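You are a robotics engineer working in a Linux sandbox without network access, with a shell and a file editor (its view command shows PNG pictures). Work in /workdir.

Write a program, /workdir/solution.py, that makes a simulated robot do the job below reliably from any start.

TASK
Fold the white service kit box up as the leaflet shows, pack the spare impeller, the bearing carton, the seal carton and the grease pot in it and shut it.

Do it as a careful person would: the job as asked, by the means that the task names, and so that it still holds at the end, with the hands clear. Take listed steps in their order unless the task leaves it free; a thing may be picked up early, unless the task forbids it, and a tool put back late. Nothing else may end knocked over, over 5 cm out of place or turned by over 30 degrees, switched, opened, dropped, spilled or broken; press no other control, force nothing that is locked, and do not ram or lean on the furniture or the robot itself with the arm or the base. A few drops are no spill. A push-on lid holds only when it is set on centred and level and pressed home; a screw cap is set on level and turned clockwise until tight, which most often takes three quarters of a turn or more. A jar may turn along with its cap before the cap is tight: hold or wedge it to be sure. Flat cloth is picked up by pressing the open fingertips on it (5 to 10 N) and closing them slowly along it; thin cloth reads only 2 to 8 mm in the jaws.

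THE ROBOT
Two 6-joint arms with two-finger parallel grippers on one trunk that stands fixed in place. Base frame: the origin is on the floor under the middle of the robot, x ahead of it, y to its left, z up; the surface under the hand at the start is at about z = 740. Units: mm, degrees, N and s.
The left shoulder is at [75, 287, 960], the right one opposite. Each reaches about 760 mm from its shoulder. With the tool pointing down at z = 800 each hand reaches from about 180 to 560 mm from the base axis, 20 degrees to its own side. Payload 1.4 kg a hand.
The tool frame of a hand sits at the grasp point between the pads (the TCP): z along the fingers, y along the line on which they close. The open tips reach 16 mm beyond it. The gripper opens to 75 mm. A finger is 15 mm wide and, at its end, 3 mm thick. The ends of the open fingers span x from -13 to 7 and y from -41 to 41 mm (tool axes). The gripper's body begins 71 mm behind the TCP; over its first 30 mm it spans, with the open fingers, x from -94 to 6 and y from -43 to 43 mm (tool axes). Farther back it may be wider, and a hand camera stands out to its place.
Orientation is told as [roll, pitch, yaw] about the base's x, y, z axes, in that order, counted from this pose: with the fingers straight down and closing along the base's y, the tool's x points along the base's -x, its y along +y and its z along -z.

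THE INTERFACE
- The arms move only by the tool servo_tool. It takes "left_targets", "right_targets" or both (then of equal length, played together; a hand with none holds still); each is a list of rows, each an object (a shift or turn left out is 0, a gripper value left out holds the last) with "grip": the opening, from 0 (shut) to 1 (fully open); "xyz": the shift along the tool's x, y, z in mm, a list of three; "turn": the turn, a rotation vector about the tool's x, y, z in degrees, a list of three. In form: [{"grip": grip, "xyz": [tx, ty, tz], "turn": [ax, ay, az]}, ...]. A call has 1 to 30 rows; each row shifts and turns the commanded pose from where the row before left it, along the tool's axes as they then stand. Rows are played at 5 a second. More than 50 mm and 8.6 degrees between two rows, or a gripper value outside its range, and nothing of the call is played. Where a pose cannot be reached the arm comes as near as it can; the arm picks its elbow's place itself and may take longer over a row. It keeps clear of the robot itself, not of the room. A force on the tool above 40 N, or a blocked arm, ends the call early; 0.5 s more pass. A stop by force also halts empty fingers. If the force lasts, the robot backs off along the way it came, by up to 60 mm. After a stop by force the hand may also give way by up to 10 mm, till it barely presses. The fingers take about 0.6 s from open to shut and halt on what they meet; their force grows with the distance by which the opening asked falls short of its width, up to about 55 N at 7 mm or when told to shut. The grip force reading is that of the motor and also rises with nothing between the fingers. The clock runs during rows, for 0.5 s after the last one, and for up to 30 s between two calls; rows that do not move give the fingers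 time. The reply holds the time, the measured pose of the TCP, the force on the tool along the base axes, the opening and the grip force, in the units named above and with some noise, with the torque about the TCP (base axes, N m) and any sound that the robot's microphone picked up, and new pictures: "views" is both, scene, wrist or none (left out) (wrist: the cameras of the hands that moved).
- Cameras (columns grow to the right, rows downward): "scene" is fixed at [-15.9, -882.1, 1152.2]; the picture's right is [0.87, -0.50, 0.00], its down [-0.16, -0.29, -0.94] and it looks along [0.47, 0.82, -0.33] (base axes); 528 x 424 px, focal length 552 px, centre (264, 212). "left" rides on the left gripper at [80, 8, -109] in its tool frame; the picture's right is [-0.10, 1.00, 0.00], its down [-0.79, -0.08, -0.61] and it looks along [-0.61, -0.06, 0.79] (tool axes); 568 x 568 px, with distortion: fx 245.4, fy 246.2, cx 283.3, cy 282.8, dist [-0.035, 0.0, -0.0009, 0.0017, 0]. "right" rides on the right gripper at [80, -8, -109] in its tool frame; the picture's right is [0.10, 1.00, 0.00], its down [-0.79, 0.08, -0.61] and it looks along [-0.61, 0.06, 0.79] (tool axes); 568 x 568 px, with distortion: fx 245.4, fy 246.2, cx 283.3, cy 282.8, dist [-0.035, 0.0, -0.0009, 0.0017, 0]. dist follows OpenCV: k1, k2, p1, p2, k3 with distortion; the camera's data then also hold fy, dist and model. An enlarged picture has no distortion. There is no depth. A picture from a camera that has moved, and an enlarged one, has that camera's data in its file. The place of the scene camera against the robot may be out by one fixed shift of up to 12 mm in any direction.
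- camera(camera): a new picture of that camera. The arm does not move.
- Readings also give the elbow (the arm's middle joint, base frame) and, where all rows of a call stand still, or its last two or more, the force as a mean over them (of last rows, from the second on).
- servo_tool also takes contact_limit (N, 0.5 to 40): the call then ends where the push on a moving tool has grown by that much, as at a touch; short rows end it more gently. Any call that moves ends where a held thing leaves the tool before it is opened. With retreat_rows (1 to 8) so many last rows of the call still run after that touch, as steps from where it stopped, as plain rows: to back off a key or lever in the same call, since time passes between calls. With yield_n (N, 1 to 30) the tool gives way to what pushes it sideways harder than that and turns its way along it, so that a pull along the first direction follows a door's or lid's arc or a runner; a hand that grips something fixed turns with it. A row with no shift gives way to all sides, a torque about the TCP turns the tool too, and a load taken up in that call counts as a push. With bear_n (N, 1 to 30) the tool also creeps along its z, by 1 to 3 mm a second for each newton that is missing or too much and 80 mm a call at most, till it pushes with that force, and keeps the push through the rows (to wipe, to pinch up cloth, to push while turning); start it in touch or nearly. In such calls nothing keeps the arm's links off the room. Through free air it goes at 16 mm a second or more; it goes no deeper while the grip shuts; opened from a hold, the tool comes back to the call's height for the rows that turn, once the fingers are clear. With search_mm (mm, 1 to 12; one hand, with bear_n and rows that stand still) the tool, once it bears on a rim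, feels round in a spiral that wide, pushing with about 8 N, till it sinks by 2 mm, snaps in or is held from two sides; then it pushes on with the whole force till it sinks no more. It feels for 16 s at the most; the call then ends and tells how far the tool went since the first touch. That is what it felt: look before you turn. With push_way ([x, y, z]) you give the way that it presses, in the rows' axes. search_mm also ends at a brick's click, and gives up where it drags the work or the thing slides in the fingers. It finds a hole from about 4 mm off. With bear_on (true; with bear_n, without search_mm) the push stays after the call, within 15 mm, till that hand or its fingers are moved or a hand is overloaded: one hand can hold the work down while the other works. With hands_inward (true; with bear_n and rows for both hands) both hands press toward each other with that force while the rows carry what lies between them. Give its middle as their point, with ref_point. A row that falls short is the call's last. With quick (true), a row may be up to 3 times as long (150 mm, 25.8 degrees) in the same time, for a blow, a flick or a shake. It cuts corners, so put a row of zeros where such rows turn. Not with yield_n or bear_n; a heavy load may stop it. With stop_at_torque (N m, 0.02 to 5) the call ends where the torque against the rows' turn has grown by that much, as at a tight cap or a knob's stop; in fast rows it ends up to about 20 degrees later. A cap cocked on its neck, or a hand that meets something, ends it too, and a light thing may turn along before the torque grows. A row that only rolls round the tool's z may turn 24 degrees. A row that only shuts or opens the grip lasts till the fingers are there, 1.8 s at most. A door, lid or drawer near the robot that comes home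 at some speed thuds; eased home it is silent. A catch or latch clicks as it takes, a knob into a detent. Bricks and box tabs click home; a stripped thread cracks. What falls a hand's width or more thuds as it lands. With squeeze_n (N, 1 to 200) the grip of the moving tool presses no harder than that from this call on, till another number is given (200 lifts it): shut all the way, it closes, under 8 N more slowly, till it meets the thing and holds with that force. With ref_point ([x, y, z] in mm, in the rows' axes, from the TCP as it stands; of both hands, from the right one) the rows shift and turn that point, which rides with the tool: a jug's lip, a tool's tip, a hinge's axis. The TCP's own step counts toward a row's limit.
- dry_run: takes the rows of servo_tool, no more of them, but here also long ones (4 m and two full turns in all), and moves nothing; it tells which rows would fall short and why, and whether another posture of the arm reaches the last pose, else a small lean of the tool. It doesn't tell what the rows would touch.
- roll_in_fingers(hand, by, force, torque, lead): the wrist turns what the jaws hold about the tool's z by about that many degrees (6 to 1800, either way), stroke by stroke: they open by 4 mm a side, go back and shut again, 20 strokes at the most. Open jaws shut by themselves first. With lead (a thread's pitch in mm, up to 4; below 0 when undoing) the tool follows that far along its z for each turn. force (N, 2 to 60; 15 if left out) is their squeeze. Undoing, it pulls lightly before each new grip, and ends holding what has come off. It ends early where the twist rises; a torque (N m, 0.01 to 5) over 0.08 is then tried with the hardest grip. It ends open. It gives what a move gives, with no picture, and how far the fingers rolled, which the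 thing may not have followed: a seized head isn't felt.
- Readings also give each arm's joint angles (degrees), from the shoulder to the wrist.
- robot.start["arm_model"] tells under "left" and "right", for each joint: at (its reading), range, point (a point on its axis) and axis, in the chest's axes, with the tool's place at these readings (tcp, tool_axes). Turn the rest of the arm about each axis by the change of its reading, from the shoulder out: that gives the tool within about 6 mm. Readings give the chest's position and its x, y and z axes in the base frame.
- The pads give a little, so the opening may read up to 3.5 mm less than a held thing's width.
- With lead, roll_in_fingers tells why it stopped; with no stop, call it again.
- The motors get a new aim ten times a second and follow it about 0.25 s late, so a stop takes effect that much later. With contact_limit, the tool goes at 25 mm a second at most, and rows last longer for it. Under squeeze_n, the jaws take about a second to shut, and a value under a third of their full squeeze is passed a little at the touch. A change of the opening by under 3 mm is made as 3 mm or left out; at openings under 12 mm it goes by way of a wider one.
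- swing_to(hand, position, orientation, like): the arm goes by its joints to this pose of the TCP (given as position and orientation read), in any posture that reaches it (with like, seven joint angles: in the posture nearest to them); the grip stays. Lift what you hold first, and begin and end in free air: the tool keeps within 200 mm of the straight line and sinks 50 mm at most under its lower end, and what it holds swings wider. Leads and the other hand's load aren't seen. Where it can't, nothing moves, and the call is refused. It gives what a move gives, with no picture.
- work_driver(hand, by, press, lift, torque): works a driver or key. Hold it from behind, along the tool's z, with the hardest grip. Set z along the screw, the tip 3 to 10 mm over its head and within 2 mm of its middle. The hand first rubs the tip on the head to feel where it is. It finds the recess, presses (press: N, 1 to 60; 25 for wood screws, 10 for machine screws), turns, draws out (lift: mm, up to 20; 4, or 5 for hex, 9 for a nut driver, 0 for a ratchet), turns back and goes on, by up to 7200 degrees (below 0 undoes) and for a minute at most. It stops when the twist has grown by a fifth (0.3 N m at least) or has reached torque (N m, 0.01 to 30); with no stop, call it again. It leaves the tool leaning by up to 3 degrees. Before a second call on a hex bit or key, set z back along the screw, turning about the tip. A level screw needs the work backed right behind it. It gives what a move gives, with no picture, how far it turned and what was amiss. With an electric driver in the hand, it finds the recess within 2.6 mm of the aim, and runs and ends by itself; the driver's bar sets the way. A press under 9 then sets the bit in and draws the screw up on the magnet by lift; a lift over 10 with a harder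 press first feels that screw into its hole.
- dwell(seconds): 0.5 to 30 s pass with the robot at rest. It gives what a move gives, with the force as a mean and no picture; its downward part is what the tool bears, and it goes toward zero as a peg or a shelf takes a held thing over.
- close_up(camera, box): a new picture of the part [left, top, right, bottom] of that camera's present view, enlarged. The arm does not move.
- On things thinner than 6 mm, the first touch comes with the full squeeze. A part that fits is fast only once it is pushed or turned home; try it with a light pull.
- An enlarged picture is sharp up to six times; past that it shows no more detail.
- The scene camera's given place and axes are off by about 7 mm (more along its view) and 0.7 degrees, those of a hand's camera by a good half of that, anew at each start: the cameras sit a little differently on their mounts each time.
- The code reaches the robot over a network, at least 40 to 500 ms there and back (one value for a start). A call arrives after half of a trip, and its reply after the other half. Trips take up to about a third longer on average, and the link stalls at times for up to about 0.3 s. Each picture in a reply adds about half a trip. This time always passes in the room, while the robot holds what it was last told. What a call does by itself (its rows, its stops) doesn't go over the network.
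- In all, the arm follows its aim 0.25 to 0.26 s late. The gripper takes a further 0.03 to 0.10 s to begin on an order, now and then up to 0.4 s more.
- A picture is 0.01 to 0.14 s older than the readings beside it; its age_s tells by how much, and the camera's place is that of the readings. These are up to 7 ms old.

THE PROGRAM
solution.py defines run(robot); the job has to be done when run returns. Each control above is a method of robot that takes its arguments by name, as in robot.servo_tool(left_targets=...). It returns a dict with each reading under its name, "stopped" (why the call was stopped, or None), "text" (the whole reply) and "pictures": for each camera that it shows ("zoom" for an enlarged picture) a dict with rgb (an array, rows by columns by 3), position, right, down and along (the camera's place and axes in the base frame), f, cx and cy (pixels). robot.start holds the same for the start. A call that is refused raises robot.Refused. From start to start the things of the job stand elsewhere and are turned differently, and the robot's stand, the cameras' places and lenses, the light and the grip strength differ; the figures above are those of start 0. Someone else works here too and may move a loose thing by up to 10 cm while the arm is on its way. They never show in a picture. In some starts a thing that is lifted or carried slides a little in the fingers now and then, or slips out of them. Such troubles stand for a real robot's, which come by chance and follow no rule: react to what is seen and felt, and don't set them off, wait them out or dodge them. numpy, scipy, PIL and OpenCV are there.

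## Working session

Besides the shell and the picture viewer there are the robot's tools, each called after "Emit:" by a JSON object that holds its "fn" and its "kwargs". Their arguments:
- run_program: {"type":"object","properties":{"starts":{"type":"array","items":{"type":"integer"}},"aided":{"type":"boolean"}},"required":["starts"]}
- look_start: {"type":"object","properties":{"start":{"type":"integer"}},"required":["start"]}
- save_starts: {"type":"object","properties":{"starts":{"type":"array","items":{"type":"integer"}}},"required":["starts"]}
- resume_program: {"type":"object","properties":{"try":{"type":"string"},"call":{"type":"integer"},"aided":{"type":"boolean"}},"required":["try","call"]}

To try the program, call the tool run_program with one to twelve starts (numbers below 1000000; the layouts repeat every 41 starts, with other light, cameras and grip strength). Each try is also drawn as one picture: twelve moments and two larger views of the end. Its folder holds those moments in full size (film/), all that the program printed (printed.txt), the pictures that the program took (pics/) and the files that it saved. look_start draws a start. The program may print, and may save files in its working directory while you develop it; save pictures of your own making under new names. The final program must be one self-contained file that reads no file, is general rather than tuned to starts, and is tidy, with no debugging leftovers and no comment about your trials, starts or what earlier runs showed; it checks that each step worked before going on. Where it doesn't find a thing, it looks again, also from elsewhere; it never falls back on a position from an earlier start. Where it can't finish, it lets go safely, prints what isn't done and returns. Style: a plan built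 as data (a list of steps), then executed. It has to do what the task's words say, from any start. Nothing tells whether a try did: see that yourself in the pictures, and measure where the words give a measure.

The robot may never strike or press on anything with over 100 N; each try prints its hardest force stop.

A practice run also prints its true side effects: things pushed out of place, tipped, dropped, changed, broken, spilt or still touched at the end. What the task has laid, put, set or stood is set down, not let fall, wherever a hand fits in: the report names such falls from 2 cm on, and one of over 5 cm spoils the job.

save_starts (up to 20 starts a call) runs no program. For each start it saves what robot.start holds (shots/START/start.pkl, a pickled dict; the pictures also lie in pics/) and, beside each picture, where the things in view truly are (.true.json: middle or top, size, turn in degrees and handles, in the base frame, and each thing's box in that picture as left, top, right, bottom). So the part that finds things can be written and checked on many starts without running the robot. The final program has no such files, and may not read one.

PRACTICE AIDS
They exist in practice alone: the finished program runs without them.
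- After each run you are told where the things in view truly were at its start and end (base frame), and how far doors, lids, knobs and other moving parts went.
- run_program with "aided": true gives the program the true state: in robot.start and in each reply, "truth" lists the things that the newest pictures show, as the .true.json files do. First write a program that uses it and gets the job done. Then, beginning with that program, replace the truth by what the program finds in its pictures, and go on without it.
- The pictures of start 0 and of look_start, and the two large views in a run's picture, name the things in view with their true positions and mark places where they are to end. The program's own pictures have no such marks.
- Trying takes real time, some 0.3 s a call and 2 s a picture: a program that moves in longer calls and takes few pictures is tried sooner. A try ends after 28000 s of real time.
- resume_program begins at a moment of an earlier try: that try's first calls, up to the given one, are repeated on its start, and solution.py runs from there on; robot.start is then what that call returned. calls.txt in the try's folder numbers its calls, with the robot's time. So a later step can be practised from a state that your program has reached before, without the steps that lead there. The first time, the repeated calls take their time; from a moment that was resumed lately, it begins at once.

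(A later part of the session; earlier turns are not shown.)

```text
truly, parts that move: white service kit box inner wall turns from 90 (shut) to 0 (open) degrees: -0 at the start, -0 to 113.7 on the way, 101.7 at the end; white service kit box lid flap turns from 90 (shut) to 0 (open) degrees: 0 at the start, -25.1 to 117.8 on the way, 85.8 at the end; white service kit box right lid wing turns from 90 (shut) to 0 (open) degrees: 0 at the start, 0 to 150.3 on the way, 87.9 at the end; white service kit box wall top turns from 90 (shut) to 0 (open) degrees: -0 at the start, -0.3 to 97.6 on the way, 77.3 at the end; white service kit box right front ear turns from 90 (shut) to 0 (open) degrees: -0 at the start, -7.1 to 154.1 on the way, 89.9 at the end; white service kit box front wall turns from 90 (shut) to 0 (open) degrees: -0 at the start, -0.1 to 91.7 on the way, 89.6 at the end; white service kit box left front ear turns from 90 (shut) to 0 (open) degrees: -0 at the start, -20.7 to 154.4 on the way, 89.6 at the end; white service kit box right side turns from 90 (shut) to 0 (open) degrees: 0 at the start, -0.1 to 138 on the way, 89.5 at the end

start 27: the program ran to its end; ended at 1556 s after 728 calls; force stops 0; side effects: none; picture: runs/081_start27/film.png
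truly, at the start (base frame, mm): white service kit box middle [363.0, -40.0, 741.0], turned 149.0 degrees; spare impeller middle [333.0, 351.0, 749.0], turned 171.0 degrees; white service kit box inside top [363.0, -41.0, 743.0], turned 149.0 degrees; bearing carton middle [326.0, 264.0, 748.0], turned -76.0 degrees; seal carton middle [560.0, -447.0, 749.0], turned -130.0 degrees; grease pot middle [546.0, -217.0, 749.0], turned 90.0 degrees; white service kit box right front ear middle [316.0, 119.0, 741.0], turned to -0.0 degrees (shut 90.0, open 0.0); white service kit box right side middle [259.0, 23.0, 741.0], turned to 0.0 degrees (shut 90.0, open 0.0); white service kit box front wall middle [421.0, 57.0, 741.0], turned to -0.0 degrees (shut 90.0, open 0.0); white service kit box wall top middle [436.0, 81.0, 741.0], turned to -0.0 degrees (shut 90.0, open 0.0); white service kit box left back ear middle [411.0, -198.0, 741.0], turned to 0.0 degrees (shut 90.0, open 0.0); white service kit box back wall middle [306.0, -136.0, 741.0], turned to -0.0 degrees (shut 90.0, open 0.0); white service kit box left lid wing middle [345.0, -288.0, 741.0], turned to 0.0 degrees (shut 90.0, open 0.0); white service kit box inner wall middle [450.0, 106.0, 741.0], turned to -0.0 degrees (shut 90.0, open 0.0); white service kit box lid middle [251.0, -228.0, 741.0], turned to 0.0 degrees (shut 90.0, open 0.0); white service kit box left side middle [468.0, -102.0, 741.0], turned to 0.0 degrees (shut 90.0, open 0.0)
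truly, at the end (base frame, mm): white service kit box middle [383.0, 38.0, 741.0], turned -169.0 degrees; spare impeller middle [411.0, 75.0, 752.0], turned 121.0 degrees; bearing carton middle [328.0, 65.0, 751.0], turned -79.0 degrees; seal carton middle [347.0, 3.0, 752.0], turned 101.0 degrees; grease pot middle [429.0, 23.0, 752.0], turned 41.0 degrees; white service kit box wall top middle [367.0, 120.0, 793.0], turned to 79.7 degrees (shut 90.0, open 0.0); white service kit box front wall middle [366.0, 124.0, 767.0], turned to 89.5 degrees (shut 90.0, open 0.0); white service kit box inner wall middle [368.0, 117.0, 769.0], turned to 99.4 degrees (shut 90.0, open 0.0); white service kit box lid flap middle [368.0, 112.0, 766.0], turned to 85.7 degrees (shut 90.0, open 0.0); white service kit box right back ear middle [331.0, -56.0, 767.0], turned to 89.6 degrees (shut 90.0, open 0.0); white service kit box lid middle [384.0, 32.0, 790.0], turned to 94.1 degrees (shut 90.0, open 0.0); white service kit box back wall middle [399.0, -48.0, 767.0], turned to 87.6 degrees (shut 90.0, open 0.0); white service kit box right side middle [288.0, 20.0, 767.0], turned to 89.6 degrees (shut 90.0, open 0.0); white service kit box right lid wing middle [292.0, 17.0, 770.0], turned to 87.9 degrees (shut 90.0, open 0.0); white service kit box left side middle [478.0, 57.0, 767.0], turned to 89.6 degrees (shut 90.0, open 0.0); white service kit box left lid wing middle [474.0, 52.0, 770.0], turned to 88.1 degrees (shut 90.0, open 0.0)
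truly, parts that move: white service kit box right front ear turns from 90 (shut) to 0 (open) degrees: -0 at the start, -16.7 to 154.2 on the way, 89.9 at the end; white service kit box right side turns from 90 (shut) to 0 (open) degrees: 0 at the start, 0 to 142.2 on the way, 89.6 at the end; white service kit box front wall turns from 90 (shut) to 0 (open) degrees: -0 at the start, -0.1 to 91 on the way, 89.5 at the end; white service kit box wall top turns from 90 (shut) to 0 (open) degrees: -0 at the start, -0.2 to 97.4 on the way, 79.7 at the end; white service kit box left back ear turns from 90 (shut) to 0 (open) degrees: 0 at the start, -25.2 to 154.5 on the way, 89.4 at the end; white service kit box back wall turns from 90 (shut) to 0 (open) degrees: -0 at the start, -1.1 to 90.5 on the way, 87.6 at the end; white service kit box left lid wing turns from 90 (shut) to 0 (open) degrees: 0 at the start, 0 to 151.3 on the way, 88.1 at the end; white service kit box inner wall turns from 90 (shut) to 0 (open) degrees: -0 at the start, -0 to 113.7 on the way, 99.4 at the end

start 32: the program ran to its end; ended at 2362 s after 1062 calls; force stops 1, the hardest at 40 N; side effects: none; picture: runs/081_start32/film.png
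truly, at the start (base frame, mm): white service kit box middle [359.0, -86.0, 741.0], turned 10.0 degrees; spare impeller middle [505.0, 233.0, 749.0], turned 146.0 degrees; white service kit box inside top [359.0, -84.0, 743.0], turned 10.0 degrees; bearing carton middle [475.0, 395.0, 748.0], turned 79.0 degrees; seal carton middle [357.0, -470.0, 749.0], turned 140.0 degrees; grease pot middle [283.0, -484.0, 749.0], turned -81.0 degrees; white service kit box lid middle [321.0, 130.0, 741.0], turned to 0.0 degrees (shut 90.0, open 0.0); white service kit box back wall middle [340.0, 25.0, 741.0], turned to -0.0 degrees (shut 90.0, open 0.0); white service kit box right lid wing middle [430.0, 153.0, 741.0], turned to 0.0 degrees (shut 90.0, open 0.0); white service kit box left lid wing middle [210.0, 114.0, 741.0], turned to 0.0 degrees (shut 90.0, open 0.0); white service kit box lid flap middle [303.0, 231.0, 741.0], turned to 0.0 degrees (shut 90.0, open 0.0); white service kit box right back ear middle [460.0, 46.0, 741.0], turned to 0.0 degrees (shut 90.0, open 0.0); white service kit box left back ear middle [220.0, 3.0, 741.0], turned to 0.0 degrees (shut 90.0, open 0.0); white service kit box left front ear middle [259.0, -218.0, 741.0], turned to -0.0 degrees (shut 90.0, open 0.0); white service kit box left side middle [239.0, -107.0, 741.0], turned to 0.0 degrees (shut 90.0, open 0.0); white service kit box front wall middle [379.0, -196.0, 741.0], turned to -0.0 degrees (shut 90.0, open 0.0)
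truly, at the end (base frame, mm): white service kit box middle [379.0, -64.0, 741.0], turned -4.0 degrees; white service kit box wall top middle [373.0, -148.0, 793.0], turned to 79.9 degrees (shut 90.0, open 0.0); white service kit box left front ear middle [305.0, -143.0, 767.0], turned to 89.6 degrees (shut 90.0, open 0.0); white service kit box front wall middle [372.0, -151.0, 767.0], turned to 89.5 degrees (shut 90.0, open 0.0); white service kit box inner wall middle [373.0, -144.0, 769.0], turned to 99.2 degrees (shut 90.0, open 0.0); white service kit box lid flap middle [373.0, -139.0, 769.0], turned to 86.4 degrees (shut 90.0, open 0.0); white service kit box lid middle [379.0, -57.0, 791.0], turned to 93.3 degrees (shut 90.0, open 0.0); white service kit box left lid wing middle [287.0, -53.0, 771.0], turned to 88.1 degrees (shut 90.0, open 0.0); white service kit box left side middle [282.0, -57.0, 767.0], turned to 89.4 degrees (shut 90.0, open 0.0); white service kit box left back ear middle [317.0, 24.0, 767.0], turned to 89.6 degrees (shut 90.0, open 0.0); white service kit box right lid wing middle [471.0, -67.0, 771.0], turned to 88.0 degrees (shut 90.0, open 0.0); white service kit box back wall middle [385.0, 23.0, 767.0], turned to 87.6 degrees (shut 90.0, open 0.0); white service kit box right side middle [475.0, -71.0, 767.0], turned to 89.4 degrees (shut 90.0, open 0.0)
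truly, parts that move: white service kit box lid turns from 90 (shut) to 0 (open) degrees: 0 at the start, -1.2 to 93.3 on the way, 93.3 at the end; white service kit box back wall turns from 90 (shut) to 0 (open) degrees: -0 at the start, -0.8 to 90.5 on the way, 87.6 at the end; white service kit box right lid wing turns from 90 (shut) to 0 (open) degrees: 0 at the start, -0.1 to 151.3 on the way, 88 at the end; white service kit box left lid wing turns from 90 (shut) to 0 (open) degrees: 0 at the start, 0 to 150.9 on the way, 88.1 at the end; white service kit box lid flap turns from 90 (shut) to 0 (open) degrees: 0 at the start, -25.3 to 98.2 on the way, 86.4 at the end; white service kit box right back ear turns from 90 (shut) to 0 (open) degrees: 0 at the start, -13.8 to 154.2 on the way, 89.6 at the end; white service kit box left back ear turns from 90 (shut) to 0 (open) degrees: 0 at the start, -10.1 to 154.1 on the way, 89.6 at the end; white service kit box left front ear turns from 90 (shut) to 0 (open) degrees: -0 at the start, -10.1 to 154 on the way, 89.6 at the end

start 35: the program ran to its end; ended at 1718 s after 769 calls; force stops 0; side effects: none; picture: runs/081_start35/film.png
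truly, at the start (base frame, mm): white service kit box middle [405.0, 153.0, 741.0], turned 142.0 degrees; spare impeller middle [560.0, 427.0, 749.0], turned -67.0 degrees; white service kit box inside top [404.0, 152.0, 743.0], turned 142.0 degrees; bearing carton middle [447.0, 399.0, 748.0], turned 102.0 degrees; seal carton middle [352.0, -220.0, 749.0], turned -28.0 degrees; grease pot middle [513.0, -141.0, 749.0], turned -132.0 degrees; white service kit box lid middle [271.0, -21.0, 741.0], turned to -0.0 degrees (shut 90.0, open 0.0); white service kit box lid flap middle [208.0, -102.0, 741.0], turned to 0.0 degrees (shut 90.0, open 0.0); white service kit box left lid wing middle [357.0, -92.0, 741.0], turned to 0.0 degrees (shut 90.0, open 0.0); white service kit box right lid wing middle [180.0, 45.0, 741.0], turned to 0.0 degrees (shut 90.0, open 0.0); white service kit box back wall middle [336.0, 64.0, 741.0], turned to -0.0 degrees (shut 90.0, open 0.0); white service kit box left back ear middle [433.0, -10.0, 741.0], turned to 0.0 degrees (shut 90.0, open 0.0); white service kit box right back ear middle [240.0, 139.0, 741.0], turned to 0.0 degrees (shut 90.0, open 0.0); white service kit box left side middle [501.0, 78.0, 741.0], turned to 0.0 degrees (shut 90.0, open 0.0); white service kit box right side middle [308.0, 227.0, 741.0], turned to 0.0 degrees (shut 90.0, open 0.0); white service kit box right front ear middle [377.0, 316.0, 741.0], turned to -0.0 degrees (shut 90.0, open 0.0)
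truly, at the end (base frame, mm): white service kit box middle [372.0, 39.0, 741.0], turned -175.0 degrees; white service kit box wall top middle [364.0, 122.0, 793.0], turned to 78.7 degrees (shut 90.0, open 0.0); white service kit box front wall middle [364.0, 125.0, 767.0], turned to 89.6 degrees (shut 90.0, open 0.0); white service kit box inner wall middle [365.0, 118.0, 769.0], turned to 100.3 degrees (shut 90.0, open 0.0); white service kit box lid flap middle [365.0, 113.0, 769.0], turned to 86.5 degrees (shut 90.0, open 0.0); white service kit box right back ear middle [312.0, -51.0, 767.0], turned to 89.6 degrees (shut 90.0, open 0.0); white service kit box back wall middle [380.0, -49.0, 767.0], turned to 87.5 degrees (shut 90.0, open 0.0); white service kit box lid middle [373.0, 32.0, 791.0], turned to 93.2 degrees (shut 90.0, open 0.0); white service kit box right side middle [276.0, 30.0, 767.0], turned to 89.4 degrees (shut 90.0, open 0.0); white service kit box right lid wing middle [280.0, 26.0, 772.0], turned to 87.9 degrees (shut 90.0, open 0.0); white service kit box left lid wing middle [465.0, 43.0, 772.0], turned to 88.1 degrees (shut 90.0, open 0.0); white service kit box left side middle [468.0, 48.0, 767.0], turned to 89.7 degrees (shut 90.0, open 0.0)
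truly, parts that move: white service kit box lid turns from 90 (shut) to 0 (open) degrees: -0 at the start, -1.2 to 93.2 on the way, 93.2 at the end; white service kit box lid flap turns from 90 (shut) to 0 (open) degrees: 0 at the start, -13.2 to 98.8 on the way, 86.5 at the end; white service kit box left lid wing turns from 90 (shut) to 0 (open) degrees: 0 at the start, -0.1 to 151.7 on the way, 88.1 at the end; white service kit box right lid wing turns from 90 (shut) to 0 (open) degrees: 0 at the start, 0 to 149.9 on the way, 87.9 at the end; white service kit box back wall turns from 90 (shut) to 0 (open) degrees: -0 at the start, -1.5 to 90.5 on the way, 87.5 at the end; white service kit box left back ear turns from 90 (shut) to 0 (open) degrees: 0 at the start, -27.5 to 146.1 on the way, 89.4 at the end; white service kit box right back ear turns from 90 (shut) to 0 (open) degrees: 0 at the start, -19.3 to 155.1 on the way, 89.6 at the end; white service kit box left side turns from 90 (shut) to 0 (open) degrees: 0 at the start, 0 to 146.2 on the way, 89.7 at the end

start 20: the program ran to its end; ended at 1623 s after 714 calls; force stops 0; side effects: none; picture: runs/081_start20/film.png
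truly, at the start (base frame, mm): white service kit box middle [311.0, -22.0, 741.0], turned -177.0 degrees; spare impeller middle [272.0, 350.0, 749.0], turned -12.0 degrees; white service kit box inside top [311.0, -24.0, 743.0], turned -177.0 degrees; bearing carton middle [393.0, 259.0, 748.0], turned 96.0 degrees; seal carton middle [593.0, -341.0, 749.0], turned -1.0 degrees; grease pot middle [295.0, -496.0, 749.0], turned -10.0 degrees; white service kit box front wall middle [305.0, 90.0, 741.0], turned to -0.0 degrees (shut 90.0, open 0.0); white service kit box wall top middle [303.0, 119.0, 741.0], turned to -0.0 degrees (shut 90.0, open 0.0); white service kit box lid middle [322.0, -241.0, 741.0], turned to 0.0 degrees (shut 90.0, open 0.0); white service kit box left lid wing middle [434.0, -239.0, 741.0], turned to 0.0 degrees (shut 90.0, open 0.0); white service kit box inner wall middle [302.0, 147.0, 741.0], turned to -0.0 degrees (shut 90.0, open 0.0); white service kit box lid flap middle [328.0, -344.0, 741.0], turned to 0.0 degrees (shut 90.0, open 0.0); white service kit box left front ear middle [427.0, 96.0, 741.0], turned to -0.0 degrees (shut 90.0, open 0.0); white service kit box right front ear middle [183.0, 83.0, 741.0], turned to -0.0 degrees (shut 90.0, open 0.0); white service kit box left side middle [433.0, -16.0, 741.0], turned to 0.0 degrees (shut 90.0, open 0.0); white service kit box back wall middle [317.0, -135.0, 741.0], turned to -0.0 degrees (shut 90.0, open 0.0)
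truly, at the end (base frame, mm): white service kit box middle [388.0, 41.0, 741.0], turned -170.0 degrees; white service kit box wall top middle [373.0, 124.0, 793.0], turned to 82.8 degrees (shut 90.0, open 0.0); white service kit box front wall middle [373.0, 127.0, 767.0], turned to 89.5 degrees (shut 90.0, open 0.0); white service kit box inner wall middle [374.0, 120.0, 768.0], turned to 96.4 degrees (shut 90.0, open 0.0); white service kit box lid flap middle [375.0, 115.0, 767.0], turned to 85.9 degrees (shut 90.0, open 0.0); white service kit box right back ear middle [336.0, -53.0, 767.0], turned to 89.5 degrees (shut 90.0, open 0.0); white service kit box lid middle [390.0, 34.0, 790.0], turned to 93.9 degrees (shut 90.0, open 0.0); white service kit box back wall middle [404.0, -45.0, 767.0], turned to 87.6 degrees (shut 90.0, open 0.0); white service kit box right side middle [293.0, 24.0, 767.0], turned to 89.5 degrees (shut 90.0, open 0.0); white service kit box right lid wing middle [298.0, 21.0, 770.0], turned to 87.9 degrees (shut 90.0, open 0.0); white service kit box left lid wing middle [480.0, 54.0, 770.0], turned to 88.0 degrees (shut 90.0, open 0.0); white service kit box left side middle [483.0, 59.0, 767.0], turned to 89.9 degrees (shut 90.0, open 0.0)
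truly, parts that move: white service kit box front wall turns from 90 (shut) to 0 (open) degrees: -0 at the start, -0.1 to 90.8 on the way, 89.5 at the end; white service kit box wall top turns from 90 (shut) to 0 (open) degrees: -0 at the start, -0.1 to 97.5 on the way, 82.8 at the end; white service kit box lid turns from 90 (shut) to 0 (open) degrees: 0 at the start, -0.6 to 93.9 on the way, 93.9 at the end; white service kit box left lid wing turns from 90 (shut) to 0 (open) degrees: 0 at the start, 0 to 151.5 on the way, 88 at the end; white service kit box inner wall turns from 90 (shut) to 0 (open) degrees: -0 at the start, -0 to 112.1 on the way, 96.4 at the end; white service kit box lid flap turns from 90 (shut) to 0 (open) degrees: 0 at the start, -15.7 to 99.3 on the way, 85.9 at the end; white service kit box left front ear turns from 90 (shut) to 0 (open) degrees: -0 at the start, -27.9 to 154.6 on the way, 89.6 at the end; white service kit box right front ear turns from 90 (shut) to 0 (open) degrees: -0 at the start, -13.7 to 154.6 on the way, 89.8 at the end

start 12: the program ran to its end; ended at 1535 s after 729 calls; force stops 1, the hardest at 40 N; side effects: none; picture: runs/081_start12/film.png
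truly, at the start (base frame, mm): white service kit box middle [493.0, 14.0, 741.0], turned 175.0 degrees; spare impeller middle [663.0, 334.0, 749.0], turned -111.0 degrees; white service kit box inside top [493.0, 13.0, 743.0], turned 175.0 degrees; bearing carton middle [490.0, 362.0, 748.0], turned 89.0 degrees; seal carton middle [587.0, -373.0, 749.0], turned 68.0 degrees; grease pot middle [706.0, -292.0, 749.0], turned -3.0 degrees; white service kit box right front ear middle [380.0, 136.0, 741.0], turned to -0.0 degrees (shut 90.0, open 0.0); white service kit box right side middle [371.0, 24.0, 741.0], turned to 0.0 degrees (shut 90.0, open 0.0); white service kit box front wall middle [502.0, 126.0, 741.0], turned to -0.0 degrees (shut 90.0, open 0.0); white service kit box wall top middle [504.0, 155.0, 741.0], turned to -0.0 degrees (shut 90.0, open 0.0); white service kit box inner wall middle [506.0, 183.0, 741.0], turned to -0.0 degrees (shut 90.0, open 0.0); white service kit box right back ear middle [362.0, -87.0, 741.0], turned to 0.0 degrees (shut 90.0, open 0.0); white service kit box lid flap middle [467.0, -306.0, 741.0], turned to 0.0 degrees (shut 90.0, open 0.0); white service kit box back wall middle [484.0, -98.0, 741.0], turned to -0.0 degrees (shut 90.0, open 0.0); white service kit box right lid wing middle [363.0, -199.0, 741.0], turned to 0.0 degrees (shut 90.0, open 0.0); white service kit box left front ear middle [623.0, 117.0, 741.0], turned to -0.0 degrees (shut 90.0, open 0.0)
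truly, at the end (base frame, mm): white service kit box middle [381.0, 39.0, 741.0], turned -169.0 degrees; white service kit box wall top middle [366.0, 121.0, 793.0], turned to 82.0 degrees (shut 90.0, open 0.0); white service kit box front wall middle [365.0, 124.0, 767.0], turned to 89.5 degrees (shut 90.0, open 0.0); white service kit box inner wall middle [366.0, 117.0, 768.0], turned to 97.2 degrees (shut 90.0, open 0.0); white service kit box lid flap middle [367.0, 113.0, 765.0], turned to 85.1 degrees (shut 90.0, open 0.0); white service kit box right back ear middle [330.0, -55.0, 767.0], turned to 89.5 degrees (shut 90.0, open 0.0); white service kit box lid middle [382.0, 32.0, 789.0], turned to 94.7 degrees (shut 90.0, open 0.0); white service kit box back wall middle [397.0, -47.0, 767.0], turned to 87.6 degrees (shut 90.0, open 0.0); white service kit box right side middle [286.0, 21.0, 767.0], turned to 90.1 degrees (shut 90.0, open 0.0); white service kit box right lid wing middle [291.0, 18.0, 769.0], turned to 88.0 degrees (shut 90.0, open 0.0); white service kit box left side middle [476.0, 57.0, 767.0], turned to 89.7 degrees (shut 90.0, open 0.0)
truly, parts that move: white service kit box right front ear turns from 90 (shut) to 0 (open) degrees: -0 at the start, -25.3 to 154.2 on the way, 89.6 at the end; white service kit box right side turns from 90 (shut) to 0 (open) degrees: 0 at the start, 0 to 145.4 on the way, 90.1 at the end; white service kit box front wall turns from 90 (shut) to 0 (open) degrees: -0 at the start, -0.2 to 90.9 on the way, 89.5 at the end; white service kit box wall top turns from 90 (shut) to 0 (open) degrees: -0 at the start, -0.1 to 97.2 on the way, 82 at the end; white service kit box inner wall turns from 90 (shut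) to 0 (open) degrees: -0 at the start, -0 to 113.4 on the way, 97.2 at the end; white service kit box right back ear turns from 90 (shut) to 0 (open) degrees: 0 at the start, -25.2 to 153.9 on the way, 89.5 at the end; white service kit box lid flap turns from 90 (shut) to 0 (open) degrees: 0 at the start, -15.8 to 97.8 on the way, 85.1 at the end; white service kit box back wall turns from 90 (shut) to 0 (open) degrees: -0 at the start, -0.6 to 90.5 on the way, 87.6 at the end

start 30: the program ran to its end; ended at 1409 s after 632 calls; force stops 0; side effects: none; picture: runs/081_start30/film.png
truly, at the start (base frame, mm): white service kit box middle [425.0, -117.0, 741.0], turned 5.0 degrees; spare impeller middle [514.0, 319.0, 749.0], turned 44.0 degrees; white service kit box inside top [425.0, -115.0, 743.0], turned 5.0 degrees; bearing carton middle [613.0, 284.0, 748.0], turned 80.0 degrees; seal carton middle [614.0, -419.0, 749.0], turned -77.0 degrees; grease pot middle [506.0, -391.0, 749.0], turned -65.0 degrees; white service kit box lid flap middle [399.0, 204.0, 741.0], turned to 0.0 degrees (shut 90.0, open 0.0); white service kit box inner wall middle [438.0, -286.0, 741.0], turned to -0.0 degrees (shut 90.0, open 0.0); white service kit box left front ear middle [312.0, -239.0, 741.0], turned to -0.0 degrees (shut 90.0, open 0.0); white service kit box wall top middle [436.0, -258.0, 741.0], turned to -0.0 degrees (shut 90.0, open 0.0); white service kit box front wall middle [434.0, -229.0, 741.0], turned to -0.0 degrees (shut 90.0, open 0.0); white service kit box lid middle [407.0, 102.0, 741.0], turned to 0.0 degrees (shut 90.0, open 0.0); white service kit box left lid wing middle [295.0, 96.0, 741.0], turned to 0.0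 degrees (shut 90.0, open 0.0); white service kit box right lid wing middle [518.0, 114.0, 741.0], turned to 0.0 degrees (shut 90.0, open 0.0)
truly, at the end (base frame, mm): white service kit box middle [392.0, -20.0, 741.0], turned -4.0 degrees; spare impeller middle [347.0, 19.0, 752.0], turned -19.0 degrees; white service kit box inside top [392.0, -18.0, 743.0], turned -4.0 degrees; bearing carton middle [447.0, 518.0, 748.0], turned 90.0 degrees; seal carton middle [614.0, -419.0, 749.0], turned -77.0 degrees; grease pot middle [506.0, -391.0, 749.0], turned -65.0 degrees; white service kit box lid flap middle [402.0, 122.0, 952.0], turned to 57.1 degrees (shut 90.0, open 0.0); white service kit box left lid wing middle [309.0, 107.0, 865.0], turned to 88.6 degrees (shut 90.0, open 0.0); white service kit box lid middle [402.0, 119.0, 858.0], turned to 32.1 degrees (shut 90.0, open 0.0); white service kit box wall top middle [386.0, -103.0, 793.0], turned to 83.6 degrees (shut 90.0, open 0.0); white service kit box front wall middle [386.0, -107.0, 767.0], turned to 89.5 degrees (shut 90.0, open 0.0); white service kit box inner wall middle [387.0, -100.0, 768.0], turned to 95.5 degrees (shut 90.0, open 0.0); white service kit box right lid wing middle [493.0, 94.0, 865.0], turned to 90.2 degrees (shut 90.0, open 0.0); white service kit box left back ear middle [331.0, 68.0, 767.0], turned to 89.8 degrees (shut 90.0, open 0.0); white service kit box back wall middle [400.0, 84.0, 760.0], turned to 45.6 degrees (shut 90.0, open 0.0); white service kit box left side middle [296.0, -13.0, 767.0], turned to 90.8 degrees (shut 90.0, open 0.0)
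truly, parts that move: white service kit box lid flap turns from 90 (shut) to 0 (open) degrees: 0 at the start, -17.6 to 99.4 on the way, 57.1 at the end; white service kit box inner wall turns from 90 (shut) to 0 (open) degrees: -0 at the start, -0 to 112.9 on the way, 95.5 at the end; white service kit box left front ear turns from 90 (shut) to 0 (open) degrees: -0 at the start, -19.3 to 154.9 on the way, 89.6 at the end; white service kit box wall top turns from 90 (shut) to 0 (open) degrees: -0 at the start, -0.1 to 97.8 on the way, 83.6 at the end; white service kit box front wall turns from 90 (shut) to 0 (open) degrees: -0 at the start, -0.1 to 91.6 on the way, 89.5 at the end; white service kit box lid turns from 90 (shut) to 0 (open) degrees: 0 at the start, -0.8 to 73.6 on the way, 32.1 at the end; white service kit box left lid wing turns from 90 (shut) to 0 (open) degrees: 0 at the start, 0 to 151.5 on the way, 88.6 at the end; white service kit box right lid wing turns from 90 (shut) to 0 (open) degrees: 0 at the start, 0 to 151.3 on the way, 90.2 at the end
```

```bash
cd /workdir; dev/tr 081 330; dev/lifts 081 | awk '{print $1, $(NF-1), $NF}' | tr '\n' ';'
```

```text
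== 081_start1
 #28 lift right side: 108[RS=-0] 145[RS=0] 177[RS=6] 209[RS=11]
 #209 fold right side up: 251[RS=12] 293[RS=14] 335[RS=86]
 #610 fold left wing in: 632[IW=93/98 WT=86/91] 632:box can't be made out 634[BW=47 FL=1 IW=93/98 LID=40] 656[BW=48 FL=-1/-6 IW=93/98 LID=38]
 #855 shut lid: 857:box is not where it was 863[BW=44 FL=55/58 LID=34 WT=83/91] 902[BW=88 FL=86/69 LID=94 WT=83/90]
== 081_start12
 #297 roll front wall into its slots: ODD305 stopped in row 5 (left hand): the force  305:stopped in row 5 (left hand): forc 316[FW=15 IW=0/4 LS=84 RS=86] 350[FW=90/92 IW=100/93 LS=90 RS=90]
== 081_start13
== 081_start17
 #594 pack seal carton: 604[IW=98/89]x3
== 081_start19
 #602 pack seal carton: 610:right arm can't reach [ 598. -404. 615[IW=102/90 WT=77/82] 627:no free way for right arm 640[IW=102/90 WT=77/82]x2
== 081_start20
 #353 lift back wall: 375:stopped in row 8 (left hand): held 387[BW=0 LID=-0] 405[BW=23 LID=-1]
 #427 fold left wing in: 449:box can't be made out 451[BW=47 FL=1 LID=39 LW=1] 485[BW=46 FL=-5 LID=38 LW=89]
== 081_start27
 #225 fold left front ear in: 255[LFE=80 LS=80] 273[LFE=83 LS=78] 303[LFE=91 LS=83]
 #419 lift back wall: 431[WT=82/89] ODD443 None ['left hand out of reach, approache 443:a move fell short 454[BW=19 LID=-1 WT=82/89]
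 #476 fold left wing in: 498[WT=81/89] 498:box can't be made out 500[BW=47 FL=1 LID=39 LW=1] 522[BW=46 FL=-1/-9 LID=38 LW=88/85]
== 081_start30
 #579 pack impeller: 600[IW=96/90] 616:neither arm can do that where thin 618[IW=96/90] 618:neither arm can do that where thin 620[IW=96/90] 620:neither arm can do that where thin 622[IW=96/90] 622:neither arm can do that where thin 624[IW=9 … 8:neither arm can do that where thin 630[IW=96/90] 630:neither arm can do that where thin 632[IW=96/90] FAILED
== 081_start32
 #33 lift left side: 79[LS=5] 116[LS=4]x3 238[LS=5] ODD261 stopped in row 4 (right hand): the force 261:stopped in row 4 (right hand): for 270[LS=6] 302[LS=14]
 #302 fold left side up: 302:there is no place for box at which 304[LS=14] 304:there is no place for box at which 306[LS=14] 318:arms can't do that together where  320[LS=14]x2 380[LS=82]
 #380 lift right side: ODD402 None ['left hand out of reach, approache 402:a move fell short 412[LS=78/82 RS=5] ODD424 None ['left hand out of reach, approache 424:a move fell short ODD425 None ['left hand out of reach, approache ODD426 None ['left hand out of reach, approache 434[LS=77/82 RS=9]
 #617 lift front wall: 641[FW=1 IW=-1 WT=-1] 665[FW=3/1 IW=-1 WT=-2/3] 692[FW=15 IW=0/-2 WT=-0/6]
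 #727 lift back wall: 739[IW=95/100 WT=84/89] ODD750 None ['right hand out of reach, approach 750:a move fell short ODD753 None ['right hand out of reach, approach 761[BW=13 IW=95/100 LID=-1 WT=84/89]
== 081_start35
== 081_start4
 #334 lift back wall: 346[WT=79/89] 354:box is not where it was 364[BW=0 LID=-0 WT=79/88] 366:box is not where it was 372[BW=0 LID=-0 WT=79/88] 380:box is not where it was 390[BW=0 LID=-0 WT=79/88] 410[BW=23 LID=-1 WT=79/88]
 #410 fold back wall up: 417:box is not where it was 426[BW=19 LID=-2 WT=79/88] 433:box is not where it was 442[BW=19 LID=-2 WT=79/88] 459[BW=48 LID=41 WT=79/88]
 #537 fold flap in: 549[FL=-4/-10 WT=78/88] 556:box is not where it was 565[BW=46 FL=-4/-10 LID=37 WT=78/88] 588[BW=44 FL=56/58 LID=34 WT=78/88]
== 081_start9
 #24 lift right side: 33:a finger landed on grease pot 39[RS=-0] 100[RS=9]
 #221 fold left side up: ODD256 stopped in row 1 (right hand): the arm w 256:stopped in row 1 (right hand): arm 267[LS=83]
 #467 fold left wing in: 489[WT=79/88] 491:box is not where it was 497[BW=48 FL=-1/1 LID=44 LW=1] 499:box is not where it was 505[BW=48 FL=-1 LID=44 LW=1] 507:box is not where it was 513[BW=48 FL=-1 LID=44 LW=1] 515:box is not where it was 521[B …  not where it was 529[BW=48 FL=-1 LID=44 LW=1] 531:box is not where it was 537[BW=48 FL=-1 LID=44 LW=1] FAILED
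1 -> -0;1 -> 0;1 -> 6;1 -> 11;12 -> 10;13 -> 10;17 -> 11;19 -> 1;19 -> 9;20 -> 9;27 -> 9;30 -> 9;32 -> 5;32 -> 4;32 -> 4;32 -> 4;32 -> 5;32 -> 6;32 -> 14;35 -> 11;4 -> 11;9 -> 9;
```

```bash
cd /workdir; dev/seg 081_start30 600 618 150 | grep -v travel | cut -c1-150; dev/seg 081_start9 467 497 150 | grep -E "LOOK|pair|SEEN|SAYS|carry" | cut -c1-170; grep -h LOOK runs/081_start4/log.txt | tr '\n' ' '; for s in 1 12 13 17 19 20 27 30 32 35; do echo -n "| $s: "; grep -h LOOK runs/081_start$s/log.txt | awk '{printf "%s:%s ",$2,$3}'; done; cat dev/vl.py | head -30
```

```text
SEEN 600 t1365 s0.79 IW=96/90 LFE=90/95 @392,-20,-4 d-11,-1,0
ITEM 605 impe l none False False
ITEM 612 impe l none False False
SAYS 616 pack the impeller: neither arm can do that where things lie
SEEN 618 t1400 s0.85 IW=96/90 LFE=90/95 @392,-20,-4 d-12,-1,0
SAYS 618 pack the impeller: neither arm can do that where things lie
SEEN 467 t1004 s0.76 BW=49 LID=44 WT=80/88 @420,-12,159 d6,10,1
SEEN 489 t1038 s0.50 WT=79/88 @395,-88,134 d5,7,0
  pair ('right', (((-123.0), 274), -1, 0, 0, 0), ((55, -45), 135, 0.1, -0.4))
LOOK 491 0.25
SAYS 491 fold the left wing in: the box is not where it was
SEEN 497 t1058 s0.82 BW=48 FL=-1/1 LID=44 LW=1 WT=79/89 @395,-88,134 d6,7,0
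  pair ('right', (((-123.0), 274), -1, 0, 0, 0), ((55, -45), 90, -0.2, -0.4))
LOOK 339 0.46 LOOK 348 0.43 LOOK 354 0.38 LOOK 366 0.38 LOOK 374 0.43 LOOK 380 0.39 LOOK 392 0.42 LOOK 398 0.40 LOOK 417 0.35 LOOK 428 0.64 LOOK 433 0.25 LOOK 444 0.65 LOOK 449 0.45 LOOK 483 0.59 LOOK 517 0.53 LOOK 522 0.51 LOOK 542 0.64 LOOK 551 0.53 LOOK 556 0.37 LOOK 572 0.61 LOOK 656 0.54 LOOK 709 0.51 | 1: 549:0.53 636:0.64 641:0.60 671:0.64 676:0.52 705:0.57 710:0.50 731:0.63 749:0.61 815:0.52 857:0.38 | 12: 123:0.59 128:0.61 470:0.61 475:0.47 677:0.65 | 13: 256:0.47 339:0.51 366:0.65 371:0.56 444:0.61 449:0.50 488:0.49 533:0.50 593:0.63 652:0.51 657:0.49 | 17: 473:0.41 | 19: 193:0.58 387:0.63 463:0.45 502:0.46 536:0.55 682:0.50 | 20: 150:0.62 276:0.59 372:0.60 534:0.63 | 27: 424:0.49 433:0.53 438:0.53 461:0.61 502:0.60 536:0.65 570:0.53 575:0.48 655:0.64 693:0.49 | 30: 383:0.46 389:0.54 544:0.63 | 32: 419:0.56 602:0.61 766:0.63 775:0.65 814:0.59 819:0.62 849:0.61 883:0.51 888:0.53 928:0.62 947:0.54 | 35: 347:0.61 375:0.53 380:0.56 417:0.62 """offline see_box on saved doubtful looks: vl.py RUN"""
from dv import *
import glob
for f in sorted(glob.glob('/workdir/runs/'+sys.argv[1]+'*/obs/look*.pkl')):
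    if len(sys.argv)>2 and not any(c in f for c in sys.argv[2:]): continue
    belief,views,before,unsure,T=pickle.load(open(f,'rb')); v=big(views[0]); p0=belief.x[PLACE].copy(); s=belief.see_box(v); B=belief.box; t=T['box']
    print(f.split('/')[3][4:],f[-8:-4],s and f'{s:.2f}',hasattr(v,'marks') and f'n{len(v.marks[1])} cut{RIM_CUT[v.marks[2]].sum()}','moved',f0(B.place-p0),'d',f0(change_to(Box((t[0],t[1],t[3]),B.angles),B.place)),*[f'{k}={x:.0f}/{B.angle(PN[k]):.0f}' for k,x in T.items() if k!='box' and abs(B.angle(PN[k])-x)>4])
    cv2.imwrite('/workdir/view/a.png',overlay(v,None))
```

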